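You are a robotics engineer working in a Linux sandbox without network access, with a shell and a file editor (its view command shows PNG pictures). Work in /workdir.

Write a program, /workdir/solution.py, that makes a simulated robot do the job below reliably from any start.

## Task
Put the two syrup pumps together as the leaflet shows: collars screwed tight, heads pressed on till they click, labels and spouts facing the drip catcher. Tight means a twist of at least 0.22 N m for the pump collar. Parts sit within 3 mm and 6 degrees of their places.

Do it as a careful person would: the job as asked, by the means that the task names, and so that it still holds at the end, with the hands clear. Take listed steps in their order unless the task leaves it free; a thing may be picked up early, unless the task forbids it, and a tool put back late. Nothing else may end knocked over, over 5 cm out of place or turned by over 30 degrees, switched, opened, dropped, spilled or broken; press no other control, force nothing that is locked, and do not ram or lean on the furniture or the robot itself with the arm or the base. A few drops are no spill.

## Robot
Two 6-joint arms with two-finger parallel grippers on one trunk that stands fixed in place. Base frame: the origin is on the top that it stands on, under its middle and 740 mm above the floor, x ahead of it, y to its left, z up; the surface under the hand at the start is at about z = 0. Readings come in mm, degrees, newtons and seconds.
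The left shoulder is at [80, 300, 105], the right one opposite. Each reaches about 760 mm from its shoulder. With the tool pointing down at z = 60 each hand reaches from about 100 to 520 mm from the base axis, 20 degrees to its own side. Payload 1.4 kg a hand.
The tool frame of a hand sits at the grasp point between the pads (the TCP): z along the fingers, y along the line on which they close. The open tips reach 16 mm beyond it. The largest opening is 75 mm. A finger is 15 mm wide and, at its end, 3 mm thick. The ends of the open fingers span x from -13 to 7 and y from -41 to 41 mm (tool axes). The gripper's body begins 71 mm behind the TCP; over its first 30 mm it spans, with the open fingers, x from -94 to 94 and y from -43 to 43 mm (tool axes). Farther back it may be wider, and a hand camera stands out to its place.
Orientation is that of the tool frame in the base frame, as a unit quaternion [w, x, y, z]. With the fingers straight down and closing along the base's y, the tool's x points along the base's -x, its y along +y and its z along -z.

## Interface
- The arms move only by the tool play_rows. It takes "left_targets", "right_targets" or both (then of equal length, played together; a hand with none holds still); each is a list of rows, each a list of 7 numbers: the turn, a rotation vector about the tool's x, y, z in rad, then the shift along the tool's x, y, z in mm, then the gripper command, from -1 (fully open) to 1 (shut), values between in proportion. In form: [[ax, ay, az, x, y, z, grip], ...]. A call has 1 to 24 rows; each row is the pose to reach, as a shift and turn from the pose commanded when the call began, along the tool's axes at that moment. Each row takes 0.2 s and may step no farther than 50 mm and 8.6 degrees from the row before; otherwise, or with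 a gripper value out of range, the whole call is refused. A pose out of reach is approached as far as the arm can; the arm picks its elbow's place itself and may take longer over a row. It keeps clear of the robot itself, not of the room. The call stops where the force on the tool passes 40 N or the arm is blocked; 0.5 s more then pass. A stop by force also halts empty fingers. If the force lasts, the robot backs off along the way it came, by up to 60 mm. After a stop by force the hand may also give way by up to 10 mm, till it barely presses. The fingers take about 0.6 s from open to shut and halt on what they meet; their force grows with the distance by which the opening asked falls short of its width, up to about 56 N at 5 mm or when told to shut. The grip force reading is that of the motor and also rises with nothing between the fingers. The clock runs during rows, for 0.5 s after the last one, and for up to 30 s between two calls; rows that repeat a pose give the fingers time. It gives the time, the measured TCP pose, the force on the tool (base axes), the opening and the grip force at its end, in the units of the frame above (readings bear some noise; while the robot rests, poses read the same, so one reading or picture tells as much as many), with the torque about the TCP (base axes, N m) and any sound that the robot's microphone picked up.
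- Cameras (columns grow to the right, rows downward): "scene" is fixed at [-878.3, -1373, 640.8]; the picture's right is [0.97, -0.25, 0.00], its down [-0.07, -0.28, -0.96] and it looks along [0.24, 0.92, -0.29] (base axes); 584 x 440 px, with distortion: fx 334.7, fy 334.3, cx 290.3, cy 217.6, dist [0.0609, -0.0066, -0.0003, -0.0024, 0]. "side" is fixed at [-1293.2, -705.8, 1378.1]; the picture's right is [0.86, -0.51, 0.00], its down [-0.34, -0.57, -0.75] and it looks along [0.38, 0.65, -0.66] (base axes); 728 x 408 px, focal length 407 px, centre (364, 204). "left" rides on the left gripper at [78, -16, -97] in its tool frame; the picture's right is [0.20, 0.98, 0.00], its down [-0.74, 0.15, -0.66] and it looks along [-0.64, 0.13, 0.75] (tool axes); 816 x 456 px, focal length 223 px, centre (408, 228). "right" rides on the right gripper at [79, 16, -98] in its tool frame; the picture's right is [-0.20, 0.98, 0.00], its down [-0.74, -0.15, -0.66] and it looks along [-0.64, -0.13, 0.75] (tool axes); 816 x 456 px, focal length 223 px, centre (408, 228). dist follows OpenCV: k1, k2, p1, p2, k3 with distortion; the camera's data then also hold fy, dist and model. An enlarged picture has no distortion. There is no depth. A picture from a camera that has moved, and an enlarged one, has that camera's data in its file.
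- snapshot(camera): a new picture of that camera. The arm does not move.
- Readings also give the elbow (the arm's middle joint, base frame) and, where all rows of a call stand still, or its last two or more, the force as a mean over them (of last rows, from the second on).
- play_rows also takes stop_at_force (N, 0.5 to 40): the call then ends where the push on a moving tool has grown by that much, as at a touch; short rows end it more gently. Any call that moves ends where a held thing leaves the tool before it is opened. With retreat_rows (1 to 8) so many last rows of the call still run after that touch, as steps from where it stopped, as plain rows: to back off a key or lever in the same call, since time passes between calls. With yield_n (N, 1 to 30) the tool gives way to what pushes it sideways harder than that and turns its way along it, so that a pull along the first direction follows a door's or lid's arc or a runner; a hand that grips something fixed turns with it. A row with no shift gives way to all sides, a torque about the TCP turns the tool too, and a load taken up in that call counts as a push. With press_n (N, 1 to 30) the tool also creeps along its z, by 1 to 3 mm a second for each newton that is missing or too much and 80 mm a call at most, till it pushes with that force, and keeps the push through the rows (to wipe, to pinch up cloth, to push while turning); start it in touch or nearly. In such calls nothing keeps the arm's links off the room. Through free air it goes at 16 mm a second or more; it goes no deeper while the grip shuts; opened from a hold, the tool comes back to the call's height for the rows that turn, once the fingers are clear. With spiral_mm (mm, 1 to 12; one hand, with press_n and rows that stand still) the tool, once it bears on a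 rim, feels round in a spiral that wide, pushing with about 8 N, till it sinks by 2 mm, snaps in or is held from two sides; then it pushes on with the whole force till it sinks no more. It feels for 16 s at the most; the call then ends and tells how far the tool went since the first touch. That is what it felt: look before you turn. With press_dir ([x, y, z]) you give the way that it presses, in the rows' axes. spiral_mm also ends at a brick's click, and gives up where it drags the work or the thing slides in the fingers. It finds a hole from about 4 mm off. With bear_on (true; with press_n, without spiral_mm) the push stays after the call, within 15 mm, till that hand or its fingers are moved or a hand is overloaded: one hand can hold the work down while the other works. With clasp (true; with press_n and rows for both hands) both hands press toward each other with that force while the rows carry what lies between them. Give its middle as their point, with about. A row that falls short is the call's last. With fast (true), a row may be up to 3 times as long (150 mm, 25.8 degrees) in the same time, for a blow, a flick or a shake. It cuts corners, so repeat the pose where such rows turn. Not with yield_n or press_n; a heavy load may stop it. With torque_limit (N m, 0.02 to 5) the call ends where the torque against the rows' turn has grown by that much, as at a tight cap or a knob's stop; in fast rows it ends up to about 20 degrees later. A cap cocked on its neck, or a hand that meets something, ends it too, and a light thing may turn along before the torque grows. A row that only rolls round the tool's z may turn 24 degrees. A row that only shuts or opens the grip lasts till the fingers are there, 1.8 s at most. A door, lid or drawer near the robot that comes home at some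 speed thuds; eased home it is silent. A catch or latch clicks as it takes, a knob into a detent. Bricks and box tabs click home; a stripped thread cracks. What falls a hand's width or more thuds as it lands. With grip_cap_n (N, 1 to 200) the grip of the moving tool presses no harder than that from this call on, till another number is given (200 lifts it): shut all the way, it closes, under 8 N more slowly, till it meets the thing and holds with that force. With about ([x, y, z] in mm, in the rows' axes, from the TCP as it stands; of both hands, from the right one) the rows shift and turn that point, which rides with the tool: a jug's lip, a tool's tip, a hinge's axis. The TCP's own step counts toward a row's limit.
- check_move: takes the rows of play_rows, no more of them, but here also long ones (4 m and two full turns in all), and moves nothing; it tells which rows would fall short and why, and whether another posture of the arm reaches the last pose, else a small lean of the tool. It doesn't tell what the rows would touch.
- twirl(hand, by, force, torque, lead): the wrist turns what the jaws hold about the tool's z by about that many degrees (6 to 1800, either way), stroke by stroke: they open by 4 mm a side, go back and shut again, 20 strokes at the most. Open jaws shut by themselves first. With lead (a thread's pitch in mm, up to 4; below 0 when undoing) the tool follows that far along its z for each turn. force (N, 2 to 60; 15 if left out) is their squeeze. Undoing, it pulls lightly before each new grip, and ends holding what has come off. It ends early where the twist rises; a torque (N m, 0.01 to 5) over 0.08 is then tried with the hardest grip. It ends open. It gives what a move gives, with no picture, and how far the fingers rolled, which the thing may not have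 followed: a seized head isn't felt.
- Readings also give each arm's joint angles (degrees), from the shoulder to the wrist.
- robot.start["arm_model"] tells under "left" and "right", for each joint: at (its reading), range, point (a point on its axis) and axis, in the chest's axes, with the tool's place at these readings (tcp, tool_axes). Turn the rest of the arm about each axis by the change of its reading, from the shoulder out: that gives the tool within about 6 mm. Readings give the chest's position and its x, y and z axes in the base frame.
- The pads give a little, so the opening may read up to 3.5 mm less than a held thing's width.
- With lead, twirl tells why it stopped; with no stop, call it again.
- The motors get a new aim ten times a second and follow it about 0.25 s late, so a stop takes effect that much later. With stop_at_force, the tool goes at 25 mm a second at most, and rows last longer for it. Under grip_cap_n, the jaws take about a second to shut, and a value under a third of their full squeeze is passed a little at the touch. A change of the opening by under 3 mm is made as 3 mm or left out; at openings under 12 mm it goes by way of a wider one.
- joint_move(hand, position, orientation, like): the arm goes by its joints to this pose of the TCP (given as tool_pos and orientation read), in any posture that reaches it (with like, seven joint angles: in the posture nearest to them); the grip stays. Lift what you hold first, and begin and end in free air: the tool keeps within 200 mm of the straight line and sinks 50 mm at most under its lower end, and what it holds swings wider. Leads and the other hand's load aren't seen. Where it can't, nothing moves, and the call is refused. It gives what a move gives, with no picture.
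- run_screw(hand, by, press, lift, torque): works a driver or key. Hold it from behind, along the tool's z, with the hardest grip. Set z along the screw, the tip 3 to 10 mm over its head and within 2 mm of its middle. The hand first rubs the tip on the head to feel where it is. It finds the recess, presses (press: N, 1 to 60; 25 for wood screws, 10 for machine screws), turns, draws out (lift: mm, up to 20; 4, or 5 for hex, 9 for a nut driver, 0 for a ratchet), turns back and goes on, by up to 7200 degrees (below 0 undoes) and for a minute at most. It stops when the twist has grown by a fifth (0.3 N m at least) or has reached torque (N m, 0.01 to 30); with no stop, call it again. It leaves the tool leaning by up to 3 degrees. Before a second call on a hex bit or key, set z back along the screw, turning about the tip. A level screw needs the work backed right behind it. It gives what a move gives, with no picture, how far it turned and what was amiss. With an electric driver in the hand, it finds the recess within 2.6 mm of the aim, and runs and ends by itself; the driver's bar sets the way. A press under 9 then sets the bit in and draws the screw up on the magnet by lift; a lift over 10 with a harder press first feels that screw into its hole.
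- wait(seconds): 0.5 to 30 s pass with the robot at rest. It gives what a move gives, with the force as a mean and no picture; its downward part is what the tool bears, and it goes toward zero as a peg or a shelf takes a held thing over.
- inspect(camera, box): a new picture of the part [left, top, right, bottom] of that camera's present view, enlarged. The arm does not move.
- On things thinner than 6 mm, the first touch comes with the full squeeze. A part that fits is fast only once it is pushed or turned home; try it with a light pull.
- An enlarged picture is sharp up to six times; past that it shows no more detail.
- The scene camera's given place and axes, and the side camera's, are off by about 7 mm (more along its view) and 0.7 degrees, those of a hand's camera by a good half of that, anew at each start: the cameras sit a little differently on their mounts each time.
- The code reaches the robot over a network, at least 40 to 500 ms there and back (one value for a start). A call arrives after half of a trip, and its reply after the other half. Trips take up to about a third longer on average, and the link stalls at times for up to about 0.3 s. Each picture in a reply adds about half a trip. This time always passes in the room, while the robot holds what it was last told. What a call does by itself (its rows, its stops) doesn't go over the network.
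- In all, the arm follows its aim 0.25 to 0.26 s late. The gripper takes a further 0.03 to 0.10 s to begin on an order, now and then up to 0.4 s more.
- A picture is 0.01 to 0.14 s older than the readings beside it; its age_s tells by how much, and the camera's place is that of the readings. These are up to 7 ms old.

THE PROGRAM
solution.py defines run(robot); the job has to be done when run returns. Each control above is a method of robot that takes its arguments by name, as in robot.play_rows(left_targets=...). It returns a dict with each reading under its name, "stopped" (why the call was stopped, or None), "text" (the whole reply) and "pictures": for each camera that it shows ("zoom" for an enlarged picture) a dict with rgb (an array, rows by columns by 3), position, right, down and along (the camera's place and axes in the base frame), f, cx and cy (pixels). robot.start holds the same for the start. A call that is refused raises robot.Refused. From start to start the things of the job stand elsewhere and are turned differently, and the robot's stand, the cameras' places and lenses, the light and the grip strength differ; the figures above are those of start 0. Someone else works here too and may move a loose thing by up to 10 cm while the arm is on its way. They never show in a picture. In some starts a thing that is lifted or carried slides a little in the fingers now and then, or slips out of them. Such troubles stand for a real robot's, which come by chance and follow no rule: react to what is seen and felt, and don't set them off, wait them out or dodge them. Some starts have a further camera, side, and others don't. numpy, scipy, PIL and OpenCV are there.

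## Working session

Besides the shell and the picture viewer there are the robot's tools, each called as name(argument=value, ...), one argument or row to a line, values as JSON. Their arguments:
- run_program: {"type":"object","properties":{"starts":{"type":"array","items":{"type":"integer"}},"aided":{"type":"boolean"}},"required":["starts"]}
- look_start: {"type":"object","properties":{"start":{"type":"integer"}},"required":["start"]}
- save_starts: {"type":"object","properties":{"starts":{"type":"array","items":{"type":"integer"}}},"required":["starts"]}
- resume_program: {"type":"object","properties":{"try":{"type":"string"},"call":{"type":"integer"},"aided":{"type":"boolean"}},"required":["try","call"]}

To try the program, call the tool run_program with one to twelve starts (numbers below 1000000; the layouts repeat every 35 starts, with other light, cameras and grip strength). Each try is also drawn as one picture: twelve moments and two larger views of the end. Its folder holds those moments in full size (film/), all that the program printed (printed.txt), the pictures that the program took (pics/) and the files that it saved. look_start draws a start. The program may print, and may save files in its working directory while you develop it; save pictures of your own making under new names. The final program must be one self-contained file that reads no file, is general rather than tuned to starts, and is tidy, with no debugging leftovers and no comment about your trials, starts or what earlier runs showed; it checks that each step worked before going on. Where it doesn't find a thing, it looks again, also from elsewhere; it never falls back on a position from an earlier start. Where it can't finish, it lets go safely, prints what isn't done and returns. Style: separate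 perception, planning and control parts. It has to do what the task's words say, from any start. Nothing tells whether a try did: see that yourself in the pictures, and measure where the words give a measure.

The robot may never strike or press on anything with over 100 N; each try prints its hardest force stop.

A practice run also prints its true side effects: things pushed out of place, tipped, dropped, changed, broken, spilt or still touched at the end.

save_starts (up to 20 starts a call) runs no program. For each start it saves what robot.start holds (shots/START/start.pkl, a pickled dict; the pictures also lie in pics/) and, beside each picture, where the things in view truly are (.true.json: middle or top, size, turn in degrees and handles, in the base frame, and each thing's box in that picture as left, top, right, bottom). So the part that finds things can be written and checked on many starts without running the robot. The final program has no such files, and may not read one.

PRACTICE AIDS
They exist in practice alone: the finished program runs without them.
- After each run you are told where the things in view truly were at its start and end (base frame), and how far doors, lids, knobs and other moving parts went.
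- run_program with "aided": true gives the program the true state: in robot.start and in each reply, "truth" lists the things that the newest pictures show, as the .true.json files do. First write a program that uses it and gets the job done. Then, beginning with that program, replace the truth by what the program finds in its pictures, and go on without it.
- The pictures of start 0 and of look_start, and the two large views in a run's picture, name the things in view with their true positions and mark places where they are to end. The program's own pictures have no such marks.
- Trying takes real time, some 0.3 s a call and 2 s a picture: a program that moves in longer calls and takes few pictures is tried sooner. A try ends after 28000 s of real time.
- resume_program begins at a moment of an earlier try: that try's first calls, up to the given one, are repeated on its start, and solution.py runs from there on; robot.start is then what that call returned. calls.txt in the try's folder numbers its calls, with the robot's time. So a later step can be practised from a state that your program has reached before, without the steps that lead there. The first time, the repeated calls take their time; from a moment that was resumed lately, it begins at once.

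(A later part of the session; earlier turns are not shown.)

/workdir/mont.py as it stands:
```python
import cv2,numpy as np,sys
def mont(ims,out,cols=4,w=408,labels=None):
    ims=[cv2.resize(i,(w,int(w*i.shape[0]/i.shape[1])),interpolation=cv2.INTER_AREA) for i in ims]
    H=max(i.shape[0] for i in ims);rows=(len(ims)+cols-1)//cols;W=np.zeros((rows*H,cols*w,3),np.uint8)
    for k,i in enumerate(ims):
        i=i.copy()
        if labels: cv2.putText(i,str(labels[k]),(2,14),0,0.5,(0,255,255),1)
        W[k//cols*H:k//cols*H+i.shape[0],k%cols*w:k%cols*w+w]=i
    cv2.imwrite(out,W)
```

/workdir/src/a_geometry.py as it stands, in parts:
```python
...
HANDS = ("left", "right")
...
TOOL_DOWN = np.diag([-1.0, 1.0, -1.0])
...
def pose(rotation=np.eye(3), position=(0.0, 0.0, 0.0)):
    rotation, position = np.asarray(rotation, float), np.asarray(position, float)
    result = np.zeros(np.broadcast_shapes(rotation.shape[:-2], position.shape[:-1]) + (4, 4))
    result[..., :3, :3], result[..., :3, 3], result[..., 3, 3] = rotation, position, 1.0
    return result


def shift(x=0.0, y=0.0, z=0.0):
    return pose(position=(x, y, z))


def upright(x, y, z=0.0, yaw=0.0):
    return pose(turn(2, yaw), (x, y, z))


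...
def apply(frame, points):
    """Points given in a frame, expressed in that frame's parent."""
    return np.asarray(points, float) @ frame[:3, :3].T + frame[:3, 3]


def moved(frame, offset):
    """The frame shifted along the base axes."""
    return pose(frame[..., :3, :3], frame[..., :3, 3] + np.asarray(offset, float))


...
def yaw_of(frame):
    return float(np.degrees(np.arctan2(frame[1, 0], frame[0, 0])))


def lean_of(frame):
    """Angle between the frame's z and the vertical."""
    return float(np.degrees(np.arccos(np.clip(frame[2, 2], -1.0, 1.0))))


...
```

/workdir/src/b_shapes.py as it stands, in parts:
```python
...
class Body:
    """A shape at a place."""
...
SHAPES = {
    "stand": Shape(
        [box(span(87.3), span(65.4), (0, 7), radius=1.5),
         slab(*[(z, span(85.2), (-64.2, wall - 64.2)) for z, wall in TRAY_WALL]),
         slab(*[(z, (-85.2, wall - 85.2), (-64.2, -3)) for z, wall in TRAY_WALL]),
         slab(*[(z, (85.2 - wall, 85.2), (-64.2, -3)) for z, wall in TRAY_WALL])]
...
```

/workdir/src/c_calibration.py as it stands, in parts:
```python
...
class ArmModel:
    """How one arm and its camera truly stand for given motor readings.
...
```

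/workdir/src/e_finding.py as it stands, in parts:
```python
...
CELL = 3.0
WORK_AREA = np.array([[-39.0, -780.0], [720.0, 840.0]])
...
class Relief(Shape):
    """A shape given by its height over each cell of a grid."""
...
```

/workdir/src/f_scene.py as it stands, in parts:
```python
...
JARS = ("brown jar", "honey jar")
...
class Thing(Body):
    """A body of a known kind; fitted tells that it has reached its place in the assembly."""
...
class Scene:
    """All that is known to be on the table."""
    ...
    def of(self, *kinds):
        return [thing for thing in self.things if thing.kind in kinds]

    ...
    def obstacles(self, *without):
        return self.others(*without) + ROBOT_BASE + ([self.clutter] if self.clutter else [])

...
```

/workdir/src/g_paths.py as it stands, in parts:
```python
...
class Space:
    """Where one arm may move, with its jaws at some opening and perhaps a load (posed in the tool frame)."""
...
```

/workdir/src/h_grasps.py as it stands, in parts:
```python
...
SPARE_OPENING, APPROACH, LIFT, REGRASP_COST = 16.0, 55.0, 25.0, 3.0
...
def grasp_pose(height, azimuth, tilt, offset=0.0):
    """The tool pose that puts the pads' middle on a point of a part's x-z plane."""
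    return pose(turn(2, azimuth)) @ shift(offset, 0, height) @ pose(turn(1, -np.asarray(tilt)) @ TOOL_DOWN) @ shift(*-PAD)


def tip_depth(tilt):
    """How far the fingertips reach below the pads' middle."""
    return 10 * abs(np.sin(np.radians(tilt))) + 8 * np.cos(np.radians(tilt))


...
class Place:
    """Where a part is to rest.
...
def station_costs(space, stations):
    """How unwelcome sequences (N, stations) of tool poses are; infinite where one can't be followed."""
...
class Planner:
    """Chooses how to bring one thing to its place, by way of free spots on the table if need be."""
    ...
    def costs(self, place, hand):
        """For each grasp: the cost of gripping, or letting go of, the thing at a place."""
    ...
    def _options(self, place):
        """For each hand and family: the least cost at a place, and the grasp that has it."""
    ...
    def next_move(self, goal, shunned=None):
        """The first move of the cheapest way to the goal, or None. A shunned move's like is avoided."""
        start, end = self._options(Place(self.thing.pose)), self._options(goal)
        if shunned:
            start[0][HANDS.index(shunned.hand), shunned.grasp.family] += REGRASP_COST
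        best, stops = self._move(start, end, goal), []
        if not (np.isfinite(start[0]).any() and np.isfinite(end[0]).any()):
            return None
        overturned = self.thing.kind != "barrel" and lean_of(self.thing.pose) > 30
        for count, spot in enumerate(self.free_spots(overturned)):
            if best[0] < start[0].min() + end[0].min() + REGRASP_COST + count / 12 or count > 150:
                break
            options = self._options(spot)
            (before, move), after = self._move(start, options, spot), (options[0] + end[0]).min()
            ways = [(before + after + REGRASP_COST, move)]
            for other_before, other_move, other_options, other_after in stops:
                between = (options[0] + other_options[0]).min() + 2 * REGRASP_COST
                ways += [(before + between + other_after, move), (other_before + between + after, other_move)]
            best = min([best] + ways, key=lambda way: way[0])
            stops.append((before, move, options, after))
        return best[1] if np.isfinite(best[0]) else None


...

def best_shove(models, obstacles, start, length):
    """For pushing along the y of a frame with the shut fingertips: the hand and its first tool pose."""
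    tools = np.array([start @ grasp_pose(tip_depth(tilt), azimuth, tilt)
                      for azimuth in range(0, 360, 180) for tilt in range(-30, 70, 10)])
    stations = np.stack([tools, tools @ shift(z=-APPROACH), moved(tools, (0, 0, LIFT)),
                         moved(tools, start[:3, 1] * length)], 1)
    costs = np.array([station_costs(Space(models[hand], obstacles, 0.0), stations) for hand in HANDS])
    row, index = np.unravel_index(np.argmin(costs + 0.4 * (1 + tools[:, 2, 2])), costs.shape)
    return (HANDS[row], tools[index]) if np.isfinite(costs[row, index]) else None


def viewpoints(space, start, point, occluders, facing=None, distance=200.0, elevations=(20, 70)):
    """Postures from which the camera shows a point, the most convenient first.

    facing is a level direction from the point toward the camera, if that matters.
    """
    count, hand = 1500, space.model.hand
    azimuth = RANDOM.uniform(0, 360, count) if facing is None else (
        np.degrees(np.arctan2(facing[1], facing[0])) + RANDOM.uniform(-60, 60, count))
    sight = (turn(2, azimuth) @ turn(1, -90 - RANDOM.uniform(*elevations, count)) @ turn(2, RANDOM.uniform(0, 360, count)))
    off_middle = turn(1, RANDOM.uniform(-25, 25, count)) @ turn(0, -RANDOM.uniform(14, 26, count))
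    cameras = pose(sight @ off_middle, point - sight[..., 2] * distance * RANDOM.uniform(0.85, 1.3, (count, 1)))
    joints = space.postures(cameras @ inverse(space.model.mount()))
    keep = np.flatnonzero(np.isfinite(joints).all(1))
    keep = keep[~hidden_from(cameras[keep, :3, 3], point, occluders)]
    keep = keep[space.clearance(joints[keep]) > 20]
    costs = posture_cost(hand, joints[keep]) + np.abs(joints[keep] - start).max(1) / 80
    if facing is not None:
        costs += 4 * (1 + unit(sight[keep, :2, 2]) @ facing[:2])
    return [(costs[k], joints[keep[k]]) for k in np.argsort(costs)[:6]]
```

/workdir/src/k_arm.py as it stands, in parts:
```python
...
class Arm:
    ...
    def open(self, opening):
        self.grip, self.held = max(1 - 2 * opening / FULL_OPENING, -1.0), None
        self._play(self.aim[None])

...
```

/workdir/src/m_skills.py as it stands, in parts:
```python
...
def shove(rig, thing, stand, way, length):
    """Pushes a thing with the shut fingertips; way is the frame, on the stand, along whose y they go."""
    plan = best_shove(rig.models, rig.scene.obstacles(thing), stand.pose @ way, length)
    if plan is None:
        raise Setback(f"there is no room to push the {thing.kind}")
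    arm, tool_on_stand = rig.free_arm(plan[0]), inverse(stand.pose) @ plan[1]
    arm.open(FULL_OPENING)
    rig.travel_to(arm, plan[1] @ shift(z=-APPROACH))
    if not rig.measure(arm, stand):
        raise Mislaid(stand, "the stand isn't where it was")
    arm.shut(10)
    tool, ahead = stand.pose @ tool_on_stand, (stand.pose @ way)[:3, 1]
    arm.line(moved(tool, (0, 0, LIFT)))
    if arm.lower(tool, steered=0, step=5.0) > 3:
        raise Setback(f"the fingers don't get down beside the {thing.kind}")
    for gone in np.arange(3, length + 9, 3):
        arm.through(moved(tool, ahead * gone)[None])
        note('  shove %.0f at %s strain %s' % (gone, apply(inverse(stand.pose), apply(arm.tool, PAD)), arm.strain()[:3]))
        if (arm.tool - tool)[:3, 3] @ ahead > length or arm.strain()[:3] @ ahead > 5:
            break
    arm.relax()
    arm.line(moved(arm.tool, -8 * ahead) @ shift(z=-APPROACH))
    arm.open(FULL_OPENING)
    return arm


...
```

View /workdir/start0/pics/000_scene.png

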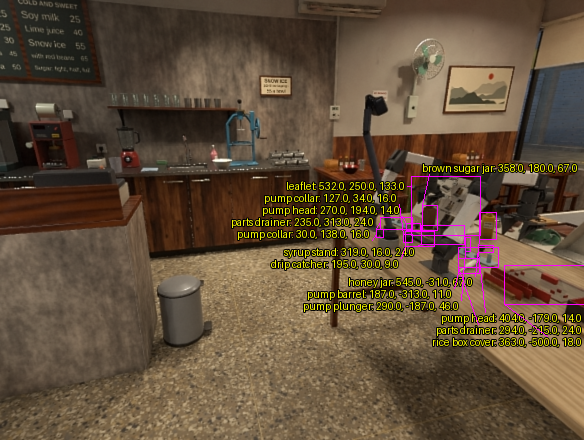

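```bash
cd /workdir && cat dev.py tplan.py && cat /tmp/mock/008_start0/notes.txt | grep -v "lower\|measure\|held" | tail -20
```

```text
import glob,pickle,sys,os,time,json
for _f in sorted(glob.glob('/workdir/src/[a-z]_*.py')): exec(compile(open(_f).read(),_f,'exec'))
np.set_printoptions(precision=2,suppress=True,linewidth=170)
from mont import mont
def unquat(q): return Rotation.from_quat([q[1],q[2],q[3],q[0]]).as_matrix()
def old_views(run):
    L=pickle.load(open(f'runs/{run}/log.pkl','rb'));V=[];play={h:0 for h in HANDS};last={h:0.4 for h in HANDS}
    for e in L:
        if e['kind']=='play':
            h=e['hand'];q=e['r'][h+'_joint angles'][0];play[h]=np.clip(play[h]-(q-last[h])/0.1,-1,1);last[h]=q;continue
        h=e['hand'];p=list(e['r']['pics'].values())[0]
        T=pose(Rotation.from_matrix(np.c_[p['right'],p['down'],p['along']]).as_matrix(),p['position'])
        v=View(h,cv2.imread(f"runs/{run}/im{e['n']:04d}.png")[...,::-1].copy(),p['f'],np.array([p['cx'],p['cy']])-0.5,joint_angles(h,T@inverse(CAMERA_MOUNT[h])),play[h],75.,T)
        v.n=e['n'];v.kind=e['kind'];V.append(v)
    return V
def cal_views(run):
    D,M=pickle.load(open(f'pics/cal_{run}.pkl','rb'));V=[]
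    for d in D:
        v=View(d['hand'],d['rgb'],d['focal'],d['centre'],d['joints'],d['play'],75.,d['camera']);v.mount=ArmModel(v.hand,M[v.hand]).mount();v.n=d['n'];v.kind=d['kind'];v.good=d['good'];V.append(v)
    return V
def truth0(run):
    L=pickle.load(open(f'runs/{run}/log.pkl','rb'));out={}
    for e in L:
        for t in e['r'].get('truth',[]): out[(t['name'],tuple(t['centre']))]=t
    return list(out.values())
def rectify(v,O,ex,ey,xr,yr,s=8,grid=10,gain=1.6):
    X,Y=np.meshgrid(np.arange(xr[0],xr[1],1/s),np.arange(yr[1],yr[0],-1/s));P=np.array(O)+X[...,None]*ex+Y[...,None]*ey
    uv,_=v.project(P);im=cv2.convertScaleAbs(cv2.remap(v.rgb,uv.astype('f4'),None,cv2.INTER_CUBIC)[...,::-1].copy(),alpha=gain)
    for x in range(int(np.ceil(xr[0]/grid))*grid,int(xr[1]),grid):
        for y in range(int(np.ceil(yr[0]/grid))*grid,int(yr[1])+1,grid): cv2.circle(im,(int((x-xr[0])*s),int((yr[1]-y)*s)),1,(0,255,0) if x and y else (0,0,255),-1)
    return im
def best_views(V,X,n=6,rad=0,key=None):
    c=[]
    for v in V:
        uv,d=v.project(np.array(X,float));r=rad*v.focal/max(d,1)
        if v.kind=='zoom' and v.good and v.inside(uv,d,r+2): c.append((key(v) if key else -v.focal/d,v))
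    return [v for _,v in sorted(c,key=lambda a:a[0])[:n]]
def draw(im,v,body,col=(0,255,0),others=(),sp=1,rad=0):
    eye=v.camera[:3,3];P,_=body.shape.edges(apply(inverse(body.pose),eye),sp);P=apply(body.pose,P)
    h=body.hides(P,eye,-0.35)
    for o in others: h|=o.hides(P,eye,0)
    uv,d=v.project(P[~h])
    for u in uv[v.inside(uv,d)]:
        if rad: cv2.circle(im,(int(round(u[0])),int(round(u[1]))),rad,col,-1)
        else: im[int(round(u[1])),int(round(u[0]))]=col
    return im
def bgr(v,gain=1.4): return cv2.convertScaleAbs(v.rgb[...,::-1].copy(),alpha=gain)
KIND={'syrup stand':'stand','drip catcher':'catcher','brown sugar jar':'brown jar','honey jar':'honey jar','pump barrel':'barrel','pump spring':'spring','pump plunger':'plunger','pump collar':'collar','pump head':'head','parts drainer':'drainer'}
def truth_body(t):
    k=KIND.get(t['name'])
    if k is None: return None,None
    S=SHAPES[k];R=turn(2,t['yaw'])@turn(0,t['tilt'])
    return k,Body(S,pose(R,np.array(t['centre'])-R@S.middle))
def crop(im,v,b,pad=1.15,size=300):
    uv,d=v.project(apply(b.pose,b.shape.surface));lo,hi=uv.min(0),uv.max(0);c=(lo+hi)/2;r=max((hi-lo).max()/2*pad,12)
    s=size/2/r;Mx=np.array([[s,0,size/2-c[0]*s],[0,s,size/2-c[1]*s]]);return Mx
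def overlay(v,b,others=(),size=300,gain=1.5,pad=1.15):
    Mx=crop(None,v,b,pad,size);im=cv2.warpAffine(bgr(v,gain),Mx,(size,size),flags=cv2.INTER_CUBIC)
    P,px,_,_=visible_edges(v,b,others,250)
    for u in px@Mx[:,:2].T+Mx[:,2]:
        if 0<=u[0]<size-1 and 0<=u[1]<size-1: im[int(round(u[1])),int(round(u[0]))]=(0,255,0)
    return im
def survey_views(run):
    V=[]
    for n,h,f,c,q,play,qo in pickle.load(open(f'runs/{run}/survey.pkl','rb')):
        m=ArmModel(h);v=View(h,cv2.imread(f'runs/{run}/im{n:04d}{h}.png')[...,::-1].copy(),f,c,q,play,75.,m.camera(q,play),m.mount());v.qo=qo;V.append(v)
    return V
def calibrated(run,redo=False):
    V=survey_views(run);p=f'pics/cal_{run}.pkl'
    if redo or not os.path.exists(p):
        c=Calibration();t=time.time()
        for v in V: c.add(v)
        r=c.solve();print(run,'miss %.2f'%r,len(c.pairs),sum(len(x[2]) for x in c.pairs),'%.1fs'%(time.time()-t));pickle.dump(([v.camera for v in V],{h:c.models[h].values for h in HANDS}),open(p,'wb'))
    C,M=pickle.load(open(p,'rb'));M={h:ArmModel(h,M[h]) for h in HANDS}
    for v,c in zip(V,C):
        v.camera=c;v.mount=M[v.hand].mount();o=OTHER[v.hand]
        v.robot=ROBOT_BASE+link_bodies(v.hand,v.joints)+arm_bodies(o,v.qo,M[o].tool(v.qo),75)
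    return V,M
def truths(run):
    out=[]
    for _,_,_,r in pickle.load(open(f'runs/{run}/log.pkl','rb')):
        for t in r.get('truth',[]):
            if not any(t['name']==o['name'] and norm(np.subtract(t['centre'],o['centre']))<5 for o in out): out.append(t)
    return out
RUNS=[f'008_start{s}' for s in (0,1,4,5,8,9,13,17)]
def aligned_truth(run):
    p=f'pics/al_{run}.pkl'
    if not os.path.exists(p):
        V,M=calibrated(run);B=[truth_body(t) for t in truths(run)];B=[(k,b) for k,b in B if k];a=[];c=[]
        for k,b in B:
            if k in('collar','head','catcher'):
                f=fit_pose(b,freedom([.3,.3,2],[8,8,2]),V);a.append(b.middle);c.append(apply(f.pose,b.shape.middle))
        a,c=np.array(a),np.array(c);a0,c0=a.mean(0),c.mean(0);u,w=(a-a0)[:,:2],(c-c0)[:,:2]
        R=turn(2,np.degrees(np.arctan2((u[:,0]*w[:,1]-u[:,1]*w[:,0]).sum(),(u*w).sum())));G=pose(R,c0-R@a0);print(run,'rigid residual',np.abs(apply(G,a)-c).max(0))
        pickle.dump((G,[(k,G@b.pose) for k,b in B]),open(p,'wb'))
    G,L=pickle.load(open(p,'rb'));return G,[(k,Body(SHAPES[k],T)) for k,T in L]
def load_scene(run):
    T,H=pickle.load(open(f'pics/scene_{run}.pkl','rb'));S=Scene();S.things=[Thing(SHAPES[k],p,k) for k,p in T];S.clutter=Body(Relief(H,2*CELL),shift(*WORK_AREA[0]));return S
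_ls=load_scene
def load_scene(run):
    S=_ls(run);p=np.array([t.middle[:2] for t in S.things if t.kind in HOLDS]);S.extent=np.array([[120,p[:,1].min()],[520,p[:,1].max()]]);return S
def load_fits(run):
    F=pickle.load(open(f'runs/{run}/fits.pkl','rb'))
    for f in F:
        f['V']=[]
        for d in f['views']:
            g=glob.glob(f"runs/{run}/im{d['n']:04d}*.png");g=[x for x in g if 'zoom' in x or d['hand'] in x][0]
            f['V'].append(lambda d=d,g=g:View(d['hand'],cv2.imread(g)[...,::-1].copy(),d['focal'],d['centre'],d['joints'],d['play'],d['opening'],d['camera'],d['mount']))
    return F
def fit_image(f,k=0,pose_=None,gain=1.5):
    v=f['V'][k]();b=Body(SHAPES[f['kind']],f['pose'] if pose_ is None else pose_);im=bgr(v,gain)
    P,px,_,_=visible_edges(v,b,[Body(SHAPES[k],p) for k,p in f['others'] if norm(p[:3,3]-b.pose[:3,3])<300],400)
    for u in px: cv2.circle(im,(int(round(u[0]*8)),int(round(u[1]*8))),9,(0,255,0),-1,cv2.LINE_AA,3)
    return im
def sheet(ims,cols=2,w=680,out='pics/a.png'):
    ims=[cv2.resize(i,(w,int(w*456/816)),interpolation=cv2.INTER_AREA) for i in ims];ims+=[ims[0]*0]*(-len(ims)%cols)
    cv2.imwrite(out,np.vstack([np.hstack(ims[i:i+cols]) for i in range(0,len(ims),cols)]))
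def view_of(run,d):
    g=[x for x in glob.glob(f"runs/{run}/im{d['n']:04d}*.png") if 'zoom' in x or d['hand'] in x][0]
    v=View(d['hand'],cv2.imread(g)[...,::-1].copy(),d['focal'],d['centre'],d['joints'],d['play'],d['opening'],d['camera'],d['mount']);v.n=d['n'];return v
def orbit(kind):
    out=[]
    for run in('013_start0','013_start9','013_start13'):
        st=pickle.load(open(f'runs/{run}/state_survey.pkl','rb'));O,_=pickle.load(open(f'runs/{run}/orbit.pkl','rb'))
        for i,(k,T,_) in enumerate(st['things']):
            if kind in k:
                vs=[view_of(run,z) for j,w,z in O if j==i];others=[Body(SHAPES[k2],T2) for j,(k2,T2,_) in enumerate(st['things']) if j!=i and 5<norm(T2[:3,3]-T[:3,3])<330]
                if len(vs)>2: out.append(dict(run=run,kind=k,pose=T,views=vs,others=others))
    return out
def upright_crop(v,b,size=(400,560),pad=1.08,gain=1.6):
    "re-rendered as by a level camera aimed at the body"
    z=unit(b.middle-v.eye);x=unit(np.cross(z,UP));R=np.c_[x,np.cross(z,x),z];P=(apply(b.pose,b.shape.surface)-v.eye)@R;u=P[:,:2]/P[:,2:]
    f=min(np.array(size)/2/np.abs(u).max(0))/pad;K=np.array([[f,0,size[0]/2],[0,f,size[1]/2],[0,0,1]]);K0=np.array([[v.focal,0,v.centre[0]],[0,v.focal,v.centre[1]],[0,0,1]])
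    H=K@R.T@v.camera[:3,:3]@np.linalg.inv(K0);return cv2.warpPerspective(bgr(v,gain),H,size,flags=cv2.INTER_CUBIC),H
def grid(ims,cols,out='pics/a.png'):
    ims=list(ims)+[ims[0]*0]*(-len(ims)%cols);cv2.imwrite(out,np.vstack([np.hstack(ims[i:i+cols]) for i in range(0,len(ims),cols)]))
exec(open('dev.py').read())
for k in HOLDS:
    t=time.time();g=grasps_of(k);print(k,len(g),max(x.family for x in g)+1,'%.1fs'%(time.time()-t))
def tilt(g): return np.degrees(np.arccos(-g.pose[2,2]))
for run in RUNS[int(sys.argv[1]):int(sys.argv[2])]:
    V,M=calibrated(run);G,B=aligned_truth(run);S=load_scene(run);st=S.of('stand')[0].pose
    for j in JARS:
        th=S.of(j)[0];c=[b for k,b in B if k==j][0];th.pose=th.pose@pose(turn(2,90*round(wrap(yaw_of(c.pose)-yaw_of(th.pose))/90)))
    J=[st@shift(x,SOCKET_Y,8) for x in(-46,46)]
    jobs=[('catcher',Place(st@shift(0,TRAY_Y-19,15.5),0,25,True,9))]+[(k,Place(j,0,55,True)) for k,j in zip(JARS,J)]
    for k,z,d,r in(('barrel',16,6,130),('spring',81,56,80),('plunger',111,0,50),('collar',126,0,72),('head',174,0,25)): jobs+=[(k,Place(j@shift(z=z),d,r,True)) for j in J]
    s=run
    for k,goal in jobs:
        th=min([t for t in S.of(k) if not t.fitted],key=lambda t:norm(t.middle-goal.pose[:3,3]));s+=' |'+k[:3]
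        for it in range(4):
            t=time.time();P=Planner(S,M,th);m=P.next_move(goal)
            if m is None: s+=' NONE';break
            i=P.grasps.index(m.grasp)
            s+=' %s%.0f(%.1f,%.0fs)'%(m.hand[0],tilt(m.grasp),P.costs(Place(th.pose),m.hand)[i]+P.costs(m.place,m.hand)[i],time.time()-t);th.pose=m.place.pose
            if m.place.final: break
        th.pose=goal.pose@shift(0,19*(k=='catcher'),-7.5*(k=='catcher'));th.fitted=True
    print(s,flush=True)
214 t415 move barrel left tilt 85 final True
223 t441 gripped 31.4 of 32.4 miss 0.0
234 t464 over barrel [ -0.    0.    0.1   0.4   0.5 140.6]
274 t524 in barrel [ 0.  -0.  -0.1 -0.5 -0.3 21. ]
280 t533 rests barrel [ 0.  0.  0.  0.  0. 16.]
280 t533 CHECKPOINT barrel0
280 t533 Traceback (most recent call last):
  File "solution.py", line 2261, in run
    for name,f in STEPS[first:]: f(rig);checkpoint(rig,name)
                                 ~^^^^^
  File "solution.py", line 2255, in <lambda>
    STEPS=[('survey',survey),('catcher',catcher)]+[(JARS[k][:5],lambda r,k=k:put(r,JARS[k],k)) for k in(0,1)]+[(f'{kd}{k}',lambda r,k=k,kd=kd:collar(r,k) if kd=='collar' else put(r,kd,k)) for kd in('barrel','spring','plunger','collar','head') for k in(0,1)]
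                                                                                                                                                                               ~~~^^^^^^^^
  File "solution.py", line 2235, in put
    arm,goal=bring(rig,thing,Place(g0,F.release-F.rest,F.entry+14-F.rest,True,F.spare))
             ~~~~~^^^^^^^^^^^^^^^^^^^^^^^^^^^^^^^^^^^^^^^^^^^^^^^^^^^^^^^^^^^^^^^^^^^^^
  File "solution.py", line 2048, in bring
    raise Setback(f"there is no way to bring the {thing.kind} to its place")
solution.Setback: there is no way to bring the barrel to its place
```

```bash
cd /workdir && cat src/d_fitting.py src/e_finding.py
```

```text
# ======================================================================================
# Perception: measuring a pose by the edges in pictures
# ======================================================================================

RANDOM = np.random.default_rng(0)


@dataclass
class Fit:
    """A measured pose, the share of its edges that the pictures show, and how many were in sight."""
    pose: np.ndarray
    support: float
    seen: int


def freedom(turns, shifts, axes=np.eye(3)):
    """Columns of likely turns (degrees) and shifts (mm) about and along the given axes."""
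    columns = np.kron(np.eye(2), axes) * np.concatenate([turns, shifts])
    return columns[:, norm(columns.T) > 0]


def displaced(frame, pivot, motion):
    return shift(*pivot) @ small_motion(motion) @ shift(*-pivot) @ frame


def smoothed(view, step):
    octave = int(max(np.round(np.log2(step)), 0))
    if octave not in view.cache:
        view.cache[octave] = cv2.GaussianBlur(view.rgb, (0, 0), 0.7 * 2 ** octave)
    return view.cache[octave].astype(np.float32)


def edges_across(view, pixels, across, step, count=5):
    """Offsets (pixels) and strengths of the clearest picture edges along lines across the given points."""
    ticks, along = np.arange(-18, 19) * step, across[:, ::-1] * (1, -1)
    picture = smoothed(view, step)
    line = pixels[:, None] + ticks[:, None] * across[:, None]
    colours = np.array([cv2.remap(picture, (line + k * 1.6 * max(step, 1) * along[:, None]).astype(np.float32), None,
                                  cv2.INTER_LINEAR, borderMode=cv2.BORDER_REPLICATE) for k in (-1, 0, 1)])
    slopes = (colours[:, :, 2:] - colours[:, :, :-2]) / min(step, 1)
    slope = norm(slopes.mean(0))
    clarity = slope * (slope / (norm(slopes).mean(0) + 1e-6)) ** 2 / (colours[1, :, 1:-1].mean(-1) + 50)
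    before, here, after = slope[:, :-2], slope[:, 1:-1], slope[:, 2:]
    strengths = np.where((here > before) & (here >= after), 1 - 1 / (1 + (clarity[:, 1:-1] / 0.09) ** 2), 0)
    offsets = ticks[2:-2] + step * np.clip((before - after) / (2 * (before + after - 2 * here) - 1e-6), -1, 1)
    best = np.argsort(-strengths * (1 - 0.3 * np.abs(ticks[2:-2]) / ticks[-1]), axis=1)[:, :count]
    return np.take_along_axis(offsets, best, 1), np.take_along_axis(strengths, best, 1)


def visible_edges(view, body, occluders, most):
    """Edge points of the body that the view should show: places, pixels, pixel normals and pixels per mm."""
    scale = view.focal / max(view.project(body.middle)[1], 60.0)
    points, ways = body.shape.edges(apply(inverse(body.pose), view.eye), 3.0 / scale)
    points, ways = apply(body.pose, points), ways @ body.pose[:3, :3].T
    pixels, depth = view.project(points)
    along = view.project(points + ways)[0] - pixels
    keep = np.flatnonzero(view.inside(pixels, depth, 4.0) & (norm(along) > 0.15 * view.focal / np.maximum(depth, 1)))
    keep = keep[::len(keep) // (2 * most) + 1]
    for other, margin in [(other, 0.5) for other in view.own_hand()] + [(body, -0.35)] + [
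            (other, -0.35) for other in occluders]:
        keep = keep[~other.hides(points[keep], view.eye, margin)]
    return points[keep], pixels[keep], unit(along[keep])[:, ::-1] * (1, -1), view.focal / depth[keep]


def edge_clues(view, body, pivot, motions, share, occluders, most):
    """For the body's edge points: pixels moved per motion, nearby picture edges, and the noise to expect."""
    points, pixels, across, scale = visible_edges(view, body, occluders, most)
    if len(points) < 6:
        return None
    travel = np.cross(np.radians(motions[:3].T)[:, None], points - pivot) + motions[3:].T[:, None]
    rates = ((view.project(points + 0.01 * travel)[0] - pixels) * across).sum(-1).T / 0.01
    step = max(0.6, (2.5 * share * np.percentile(norm(rates), 90) + 3) / 16)
    offsets, strengths = edges_across(view, pixels, across, step)
    noise = np.maximum(np.hypot(0.55, 0.2 * scale), 0.7 * step)
    return rates / noise[:, None], offsets / noise[:, None], strengths, np.full(len(points), 1 / (2 + len(points) / 40))


def best_state(state, share, rates, offsets, strengths, weights):
    """The motion, near the given one, that lays most edge points on picture edges."""
    strengths = strengths / (1 + 0.15 * strengths.sum(1, keepdims=True))

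    def matches(steps, width):
        misses = offsets - (steps @ rates.T)[..., None]
        return misses, strengths * np.exp(-0.5 * (misses / width) ** 2)

    def scores(steps, likeness):
        return np.log(0.12 + likeness) @ weights - 0.5 * ((state + steps) ** 2).sum(1)

    ticks = np.arange(-30.0, 31.0)
    table = (strengths[:, None] * np.exp(-0.5 * ((offsets[:, None] - ticks[:, None]) / 2.0) ** 2)).sum(-1)
    steps = RANDOM.normal(size=(int(40 + 900 * share), len(state))) * share * 1.1
    steps[0] = 0
    cells = np.clip(np.round(steps @ rates.T).astype(int) + 30, 0, 60)
    steps = steps[np.argsort(-scores(steps, table[np.arange(len(table)), cells]))[:int(6 + 20 * share)]]
    products = (rates[:, :, None] * rates[:, None]).reshape(len(rates), -1)
    for width in (2.5, 2.0, 2.0, 1.5, 1.5, 1.2, 1.0, 1.0, 1.0, 1.0):
        misses, likeness = matches(steps, width)
        pull = likeness / (0.12 + likeness.sum(-1, keepdims=True)) * weights[:, None] / width ** 2
        stiffness = (pull.sum(-1) @ products).reshape(-1, len(state), len(state)) + np.eye(len(state))
        force = (pull * misses).sum(-1) @ rates - state - steps
        steps = steps + 1.4 * np.linalg.solve(stiffness, force[..., None])[..., 0]
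    return state + steps[np.argmax(scores(steps, matches(steps, 1.0)[1].sum(-1)))]


def fit_pose(body, motions, views, occluders=(), pivot=None, most=200):
    """Moves the body, within the given likely motions, till its edges lie on those of the views."""
    pivot = body.middle if pivot is None else pivot
    occluders = [other for other in occluders if norm(other.middle - body.middle) < other.shape.radius + 260]
    doubt = (np.radians(norm(motions[:3].T)) * body.shape.radius + norm(motions[3:].T)).max()
    shares = [1.0] + [0.3 ** k for k in range(1, 5) if doubt * 0.3 ** (k - 1) > 0.8] + [0.0]
    state = np.zeros(motions.shape[1])
    for share in shares:
        trial = Body(body.shape, displaced(body.pose, pivot, motions @ state))
        clues = [edge_clues(view, trial, pivot, motions, share, occluders, most) for view in views]
        if not any(clues):
            return Fit(body.pose, 0.0, 0)
        rates, offsets, strengths, weights = (np.concatenate(part) for part in zip(*filter(None, clues)))
        before, state = state, best_state(state, share, rates, offsets, strengths, weights)
    misses = offsets - (rates @ (state - before))[:, None]
    shown = (strengths * np.exp(-0.5 * (misses / 1.3) ** 2)).max(1)
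    return Fit(displaced(body.pose, pivot, motions @ state), float(np.average(shown, weights=weights)), len(shown))
# ======================================================================================
# Perception: finding things by their colours
# ======================================================================================

TABLE, GREY, WHITE, DARK, BLUE, BROWN, YELLOW, SPECKLED = range(8)
LEVELS = np.array([4.0, 9.0, 15.0, 22.0, 30.0, 42.0, 56.0, 72.0, 95.0, 120.0])
CELL = 3.0
WORK_AREA = np.array([[-39.0, -780.0], [720.0, 840.0]])


@dataclass(frozen=True)
class Look:
    """How many things of a kind there are, and how they show.

    period: the turn after which one looks alike (0 if it is round). support: the share of its
    edges that pictures usually show. tilts: how it can rest, the usual way first.
    """
    count: int
    colour: int
    period: float
    support: float
    tilts: tuple = (0,)


LOOKS = {
    "leaflet": Look(2, WHITE, 360, 0.4),
    "brown jar": Look(1, BROWN, 90, 0.36),
    "honey jar": Look(1, YELLOW, 90, 0.36),
    "drainer": Look(2, BLUE, 360, 0.48),
    "stand": Look(1, GREY, 360, 0.5),
    "catcher": Look(1, GREY, 180, 0.62, (0, 180)),
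    "barrel": Look(2, WHITE, 0, 0.6, (85,)),
    "plunger": Look(2, WHITE, 0, 0.55, (0, 94)),
    "collar": Look(2, DARK, 0, 0.62, (0, 180, 90)),
    "head": Look(2, GREY, 360, 0.62, (0, 180, 110, -110)),
    "spring": Look(2, SPECKLED, 0, 0.42, (0, 90)),
}


def resting(kind, tilt=0.0, x=0.0, y=0.0, yaw=0.0):
    """The pose of a thing that lies on the table with its middle over (x, y)."""
    shape = SHAPES[kind]
    rotation = turn(2, yaw) @ turn(1 if kind == "head" else 0, tilt)
    middle = rotation @ shape.middle
    return pose(rotation, (x - middle[0], y - middle[1], -(shape.surface @ rotation[2]).min()))


def ramp(values, low, high):
    return np.clip((values - low) / (high - low), 0, 1)


def tones(view):
    """Brightness, redness and yellowness of each pixel, on logarithmic scales."""
    red, green, blue = np.moveaxis(np.log(smoothed(view, 1) + 4), -1, 0)
    return np.stack([(red + green + blue) / 3, red - green, green - blue], -1)


def robot_mask(view):
    if "robot" not in view.cache:
        view.cache["robot"] = covered(view, [*view.own_hand(), *view.robot], 3)
    return view.cache["robot"]


def table_tone(view):
    """The typical tone of the table in a view."""
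    pixels, depth = view.project(np.mgrid[0:440:8, -430:430:8, 0:1].reshape(3, -1).T.astype(float))
    column, row = np.round(pixels[view.inside(pixels, depth)]).astype(int).T
    free = ~robot_mask(view)[row, column]
    samples = tones(view)[row[free], column[free]] if free.sum() > 50 else tones(view)[::4, ::4].reshape(-1, 3)
    warm = samples[(np.abs(samples[:, 1] - 0.23) < 0.14) & (np.abs(samples[:, 2] - 0.37) < 0.14)]
    return np.median(warm if len(warm) > len(samples) / 5 else samples, 0)


def colour_shares(view):
    """How far each pixel has each of the colours, judged against the table's tone."""
    bright, red, yellow = np.moveaxis(tones(view) - table_tone(view), -1, 0)
    detail = np.abs(bright - cv2.GaussianBlur(bright, (0, 0), 4.0))
    blue = ramp(-red, 0.19, 0.25)
    grey = ramp(-0.55 * red - 0.83 * yellow, 0.05, 0.15) * (1 - blue)
    return np.stack([1 - ramp(np.hypot(red, yellow), 0.06, 0.14), grey, grey * ramp(bright, -0.5, 0.1),
                     grey * ramp(-bright, -0.45, 0.1), blue,
                     ramp(red, 0.12, 0.25) * ramp(-red, -0.9, -0.7) * ramp(-yellow, -0.9, -0.65),
                     ramp(yellow, 0.5, 0.8) * ramp(-red, -0.6, -0.4),
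                     ramp(cv2.GaussianBlur(detail, (0, 0), 1.2), 0.04, 0.14) * ramp(-yellow, -0.25, -0.1) * (1 - blue)],
                    -1).astype(np.float32)


class Evidence:
    """The colours that several views agree on, at each cell and level over a part of the table."""

    def __init__(self, views, hidden=(), area=WORK_AREA):
        self.corner, self.size = area[0], ((area[1] - area[0]) / CELL).astype(int)
        self.cells = cells = np.moveaxis(np.indices(self.size), 0, -1) * CELL + self.corner
        self.taken = np.zeros(self.size, np.uint8)
        sums = np.zeros((len(LEVELS), *self.size, 9), np.float32)
        for view in views:
            free = np.float32(~(robot_mask(view) | covered(view, hidden, 2)))[..., None]
            shares = np.concatenate([colour_shares(view) * free, free], -1)
            slant = np.hypot(norm(cells - view.eye[:2]), view.eye[2])
            ahead = (cells - view.eye[:2]) @ view.camera[:2, 2] + (40 - view.eye[2]) * view.camera[2, 2] > 60
            weight = np.float32(ahead * np.minimum(1, 400 / slant) ** 3 * np.minimum(1, view.eye[2] / slant / 0.6))
            lens = np.array([[view.focal, 0, view.centre[0]], [0, view.focal, view.centre[1]], [0, 0, 1]])
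            for level, total in zip(LEVELS, sums):
                plane = np.column_stack([(0, CELL, 0), (CELL, 0, 0), np.append(self.corner, level) - view.eye])
                total += weight[..., None] * cv2.warpPerspective(
                    shares, lens @ view.camera[:3, :3].T @ plane, tuple(map(int, self.size[::-1])),
                    flags=cv2.INTER_LINEAR | cv2.WARP_INVERSE_MAP)
        self.seen = sums[..., -1]
        self.shares = np.moveaxis(sums[..., :-1] / (self.seen[..., None] + 0.02), -1, 0)
        self.ground = self.shares[TABLE] + self.shares[BLUE]

    def explain(self, thing):
        """Takes a known thing out of the evidence; only a drainer may have other things on it."""
        footprint = np.zeros(self.size, np.uint8)
        for skin in thing.shape.skins:
            outline = np.round((apply(thing.pose, skin)[:, :2] - self.corner) / CELL).astype(np.int32)
            cv2.fillConvexPoly(footprint, cv2.convexHull(np.ascontiguousarray(outline[:, ::-1])), 1)
        self.taken |= footprint
        self.shares[BLUE if thing.kind == "drainer" else slice(GREY, None)] *= ~ndimage.binary_dilation(footprint)

    def _mean(self, volume, cells, offsets):
        """Mean of a volume over offsets (x, y in mm and a level's number) from each cell."""
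        where = np.clip(cells[:, None] + np.round(offsets[:, :2] / CELL).astype(int), 0, self.size - 1)
        return volume[offsets[:, 2].astype(int), where[..., 0], where[..., 1]].mean(1)

    def candidates(self, kind, tilt, count):
        """The best places, as (score, pose), where the kind's colour fills its form and stops around it."""
        look, radius = LOOKS[kind], SHAPES[kind].radius
        inner, outer = template(kind, tilt)
        volume = self.shares[look.colour] ** 2
        surround = np.maximum(volume, 0.7 - self.ground)
        stride = max(int(radius / 45), 1)
        core = inner[np.argmin(norm(inner[:, :2]) + 0.01 * inner[:, 2])]
        likely = ndimage.maximum_filter(volume[int(core[2])], 2 * int(norm(core[:2]) / CELL) + 3) > 0.12
        cells = np.argwhere(likely[::stride, ::stride]) * stride
        period = look.period or (360 if tilt % 180 else 1)
        found = []
        for yaw in np.arange(0, period, np.clip(500 / radius, 4, 15)):
            within, around = inner @ turn(2, yaw).T, outer @ turn(2, yaw).T
            best = cells[np.argsort(self._mean(surround, cells, around[::10]) - self._mean(volume, cells, within[::8]))[:1000]]
            score = self._mean(volume, best, within) - self._mean(surround, best, around)
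            found += [(score[k], *best[k] * CELL + self.corner, yaw) for k in np.argsort(-score)[:500]]
        found, chosen = np.array(sorted(found, reverse=True)).reshape(-1, 4), []
        while len(found) and len(chosen) < count and found[0, 0] > 0.08:
            score, x, y, yaw = found[0]
            chosen.append((score, resting(kind, tilt, x, y, yaw)))
            found = found[(norm(found[:, 1:3] - (x, y)) > 0.6 * radius) | (np.abs(wrap(found[:, 3] - yaw, period)) > 50)]
        return chosen

    def clutter(self):
        """A body that encloses all that is neither bare table nor explained."""
        unknown = ~ndimage.binary_dilation(self.taken, iterations=4) & (self.seen[0] > 0.05)
        filled = np.logical_and.accumulate(self.shares[TABLE, :7] < 0.25) & unknown
        filled = ndimage.binary_opening(filled, np.ones((1, 4, 4)))[:, ::2, ::2]
        heights = np.where(filled, LEVELS[:7, None, None] + 5, -1).max(0)
        return Body(Relief(heights, 2 * CELL), shift(*self.corner))


class Relief(Shape):
    """A shape given by its height over each cell of a grid."""

    def __init__(self, heights, step):
        levels = np.arange(0, 96, step)
        self.heights, self.step = heights, step
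        self.grid = np.float32((ndimage.distance_transform_edt(levels > heights[..., None]) - 0.5) * step)
        self.low, self.high = np.zeros(3), (np.array(self.grid.shape) - 1) * step
        self.middle, self.radius = self.high / 2, norm(self.high) / 2


@lru_cache(maxsize=None)
def template(kind, tilt):
    """Offsets (x, y, level's number) that lie within a resting thing, and just around it."""
    shape, frame = SHAPES[kind], resting(kind, tilt)
    ticks = np.linspace(-1, 1, 121) * (shape.radius + 12)
    offsets = np.stack(np.meshgrid(ticks, ticks, np.arange(len(LEVELS)), indexing="ij"), -1).reshape(-1, 3)
    points = apply(inverse(frame), np.column_stack([offsets[:, :2], LEVELS[offsets[:, 2].astype(int)]]))
    distance = np.min([solid.distance(points) for solid in shape.solids], 0)
    inside = distance < -0.5
    footprint = np.repeat(distance.reshape(-1, len(LEVELS)).min(1), len(LEVELS))
    around = (footprint > 4) & (footprint < 12) & np.isin(offsets[:, 2], np.unique(offsets[inside, 2])[:3])
    if kind == "leaflet":
        front = (points[:, 1] < -65) & (offsets[:, 2] == 0)
        inside, around = (distance < 1.5) & front, (footprint > 4) & (footprint < 25) & front
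    if kind == "plunger":
        inside &= points[:, 2] > 28
        around = (distance > 3) & (distance < 8) & (points[:, 2] > 28)
    if kind == "head" and tilt == 0:
        spout_level = LEVELS[offsets[:, 2].astype(int)] == 22
        inside, around = inside & spout_level, (distance > 3) & (distance < 10) & spout_level
    pick = np.random.default_rng(0).choice
    return offsets[pick(np.flatnonzero(inside), 120)], offsets[pick(np.flatnonzero(around), 120)]
```

```bash
cd /workdir && cat > dbg1.py <<'E'
exec(open('dev.py').read())
def load_state(path):
    st=pickle.load(open(path,'rb'));S=Scene();S.things=[Thing(SHAPES[k],p,k,f) for k,p,f in st['things']];S.clutter=Body(Relief(np.float64(st['heights']),2*CELL),shift(*WORK_AREA[0]));S.extent=st['extent']
    return S,{h:ArmModel(h,v) for h,v in st['models'].items()},st
for run in sys.argv[1:]:
    p=sorted(glob.glob(f'/tmp/mock/008_start{run}/state_*.pkl'),key=os.path.getmtime)[-1];S,M,st=load_state(p);print(run,st['name'])
    stand=S.of('stand')[0]
    for k in (0,1):
      jar=S.of(JARS[k])[0];g=upright(*jar.pose[:3,3],yaw_of(stand.pose))@shift(z=16)
      th=[t for t in S.of('barrel') if not t.fitted][0];P=Planner(S,M,th)
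      for rise in(132,):
        goal=Place(g,5,rise,True)
        for h in HANDS:
            c=P.costs(goal,h);c0=P.costs(Place(th.pose),h);tl=np.array([lean_of(x.pose@pose(TOOL_DOWN)) for x in P.grasps])
            print(' ',k,h,jar.pose[:3,3],'goal ok',np.isfinite(c).sum(),np.unique(np.round(tl[np.isfinite(c)])),'min %.1f'%c.min(),'start',np.isfinite(c0).sum(),th.middle)
E
OMP_NUM_THREADS=1 python3 dbg1.py 0 4 5 8 9 13
```

```text
0 barrel0
  0 left [349.27  52.83   8.11] goal ok 97 [30. 35. 40. 45. 50. 55. 60. 65. 70. 75. 80. 85. 90. 95.] min 0.7 start 0 [ 170.97 -316.62    4.51]
  0 right [349.27  52.83   8.11] goal ok 73 [40. 45. 50. 55. 60. 65. 70. 75. 80. 85. 90. 95.] min 0.7 start 0 [ 170.97 -316.62    4.51]
  1 left [338.84 -38.58   8.06] goal ok 77 [35. 40. 45. 50. 55. 60. 65. 70. 75. 80. 85. 90. 95.] min 0.6 start 0 [ 170.97 -316.62    4.51]
  1 right [338.84 -38.58   8.06] goal ok 105 [30. 35. 40. 45. 50. 55. 60. 65. 70. 75. 80. 85. 90. 95.] min 0.6 start 0 [ 170.97 -316.62    4.51]
4 barrel0
  0 left [444.51 432.13   8.02] goal ok 85 [35. 40. 45. 50. 55. 60. 65. 70. 75. 80. 85. 90. 95.] min 0.6 start 0 [120.24   3.54   4.96]
  0 right [444.51 432.13   8.02] goal ok 0 [] min inf start 0 [120.24   3.54   4.96]
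  1 left [424.66 342.3    8.13] goal ok 94 [30. 35. 40. 45. 50. 55. 60. 65. 70. 75. 80. 85. 90. 95.] min 0.6 start 0 [120.24   3.54   4.96]
  1 right [424.66 342.3    8.13] goal ok 5 [ 95. 100.] min 1.4 start 0 [120.24   3.54   4.96]
5 honey
  0 left [314.11 251.98   8.24] goal ok 70 [25. 30. 35. 40. 45. 50. 55. 60. 65. 70. 75. 80. 85.] min 0.6 start 0 [503.04  26.13   5.51]
  0 right [314.11 251.98   8.24] goal ok 45 [ 65.  70.  75.  80.  85.  90.  95. 100.] min 0.8 start 0 [503.04  26.13   5.51]
  1 left [406.05 255.25   8.17] goal ok 79 [30. 35. 40. 45. 50. 55. 60. 65. 70. 75. 80.] min 0.6 start 0 [503.04  26.13   5.51]
  1 right [406.05 255.25   8.17] goal ok 26 [ 70.  75.  80.  85.  90.  95. 100.] min 0.8 start 0 [503.04  26.13   5.51]
8 honey
  0 left [419.94 242.93   7.97] goal ok 99 [30. 35. 40. 45. 50. 55. 60. 65. 70. 75. 80. 85. 90. 95.] min 0.6 start 0 [170.69 492.87  -4.  ]
  0 right [419.94 242.93   7.97] goal ok 14 [70. 75. 80. 85. 90. 95.] min 0.8 start 0 [170.69 492.87  -4.  ]
  1 left [408.6  151.63   8.12] goal ok 100 [30. 35. 40. 45. 50. 55. 60. 65. 70. 75. 80. 85. 90. 95.] min 0.6 start 0 [170.69 492.87  -4.  ]
  1 right [408.6  151.63   8.12] goal ok 60 [ 55.  60.  65.  70.  75.  80.  85.  90.  95. 100.] min 0.7 start 0 [170.69 492.87  -4.  ]
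9 barrel0
  0 left [422.35  49.46   8.  ] goal ok 98 [40. 45. 50. 55. 60. 65. 70. 75. 80. 85. 90. 95.] min 0.7 start 0 [ 173.37 -259.91    5.7 ]
  0 right [422.35  49.46   8.  ] goal ok 61 [45. 50. 55. 60. 65. 70. 75. 80. 85. 90. 95.] min 0.8 start 0 [ 173.37 -259.91    5.7 ]
  1 left [421.18 -42.53   8.17] goal ok 62 [45. 50. 55. 60. 65. 70. 75. 80. 85. 90. 95.] min 0.7 start 0 [ 173.37 -259.91    5.7 ]
  1 right [421.18 -42.53   8.17] goal ok 92 [40. 45. 50. 55. 60. 65. 70. 75. 80. 85. 90. 95.] min 0.6 start 0 [ 173.37 -259.91    5.7 ]
13 honey
  0 left [447.99  54.2    8.22] goal ok 90 [40. 45. 50. 55. 60. 65. 70. 75. 80. 85. 90. 95.] min 0.6 start 0 [ 525.31 -331.61   12.8 ]
  0 right [447.99  54.2    8.22] goal ok 56 [50. 55. 60. 65. 70. 75. 80. 85. 90. 95.] min 0.7 start 6 [ 525.31 -331.61   12.8 ]
  1 left [449.11 -37.79   7.96] goal ok 59 [50. 55. 60. 65. 70. 75. 80. 85. 90. 95.] min 0.7 start 0 [ 525.31 -331.61   12.8 ]
  1 right [449.11 -37.79   7.96] goal ok 87 [40. 45. 50. 55. 60. 65. 70. 75. 80. 85. 90. 95.] min 0.6 start 6 [ 525.31 -331.61   12.8 ]
```

```bash
cd /workdir && python3 - <<'E'
import re
p='src/h_grasps.py';s=open(p).read()
s=s.replace('''        start, end = self._options(Place(self.thing.pose)), self._options(goal)
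''','''        sunk = min(apply(self.thing.pose, self.thing.shape.surface)[:, 2].min(), 0.0)
        start, end = self._options(Place(moved(self.thing.pose, (0, 0, -sunk)))), self._options(goal)
''')
old=s[s.index('def best_shove'):s.index('def viewpoints')]
new='''def best_shove(scene, models, thing, start, length):
    """For pushing a thing along the y of a frame with the shut fingertips: the hand and its first tool pose."""
    tools = np.array([start @ grasp_pose(tip_depth(tilt), azimuth, tilt)
                      for azimuth in ALL_ROUND for tilt in range(-30, 70, 10)])
    before = np.stack([tools, tools @ shift(z=-APPROACH), moved(tools, (0, 0, LIFT))], 1)
    pushing = np.stack([tools, moved(tools, start[:3, 1] * length)], 1)
    costs = np.array([station_costs(Space(models[hand], scene.obstacles(), 0.0), before)
                      + station_costs(Space(models[hand], scene.obstacles(thing), 0.0), pushing) for hand in HANDS])
    costs += 0.8 * (1 + tools[:, 2, 2]) + 2 * (1 - np.abs(tools[:, :3, 1] @ start[:3, 1]))
    row, index = np.unravel_index(np.argmin(costs), costs.shape)
    return (HANDS[row], tools[index]) if np.isfinite(costs[row, index]) else None


'''
s=s.replace(old,new);open(p,'w').write(s)
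p='src/m_skills.py';s=open(p).read()
s=s.replace("best_shove(rig.models, rig.scene.obstacles(thing), stand.pose @ way, length)","best_shove(rig.scene, rig.models, thing, stand.pose @ way, length)")
open(p,'w').write(s)
E
cat >> dev.py <<'E'
def load_state(path):
    st=pickle.load(open(path,'rb'));S=Scene();S.things=[Thing(SHAPES[k],p,k,f) for k,p,f in st['things']];S.clutter=Body(Relief(np.float64(st['heights']),2*CELL),shift(*WORK_AREA[0]));S.extent=st['extent']
    return S,{h:ArmModel(h,v) for h,v in st['models'].items()},st
E
./build.sh devlog.py exp6.py; export OMP_NUM_THREADS=1; (for s in 0 1 4 5; do python3 mock.py 008_start$s; done > /tmp/m1 2>&1 &  for s in 8 9 13 17; do python3 mock.py 008_start$s; done > /tmp/m2 2>&1; wait); cat /tmp/m1 /tmp/m2
```

```text
barrel1 Setback('there is no way to bring the barrel to its place')
008_start0 sim 535 s, 219 calls, cpu 9 s
collar0 Setback("the collar doesn't get tight")
008_start1 sim 1655 s, 792 calls, cpu 21 s
collar0 Setback("the collar doesn't get tight")
008_start4 sim 1691 s, 807 calls, cpu 28 s
collar0 Setback("the collar doesn't get tight")
008_start5 sim 1583 s, 748 calls, cpu 22 s
collar0 Setback("the collar doesn't get tight")
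008_start8 sim 1693 s, 808 calls, cpu 25 s
barrel1 Setback('there is no way to bring the barrel to its place')
008_start9 sim 545 s, 219 calls, cpu 8 s
barrel0 Setback('there is no way to bring the barrel to its place')
008_start13 sim 451 s, 173 calls, cpu 48 s
collar0 Setback("the collar doesn't get tight")
008_start17 sim 1639 s, 767 calls, cpu 24 s
```

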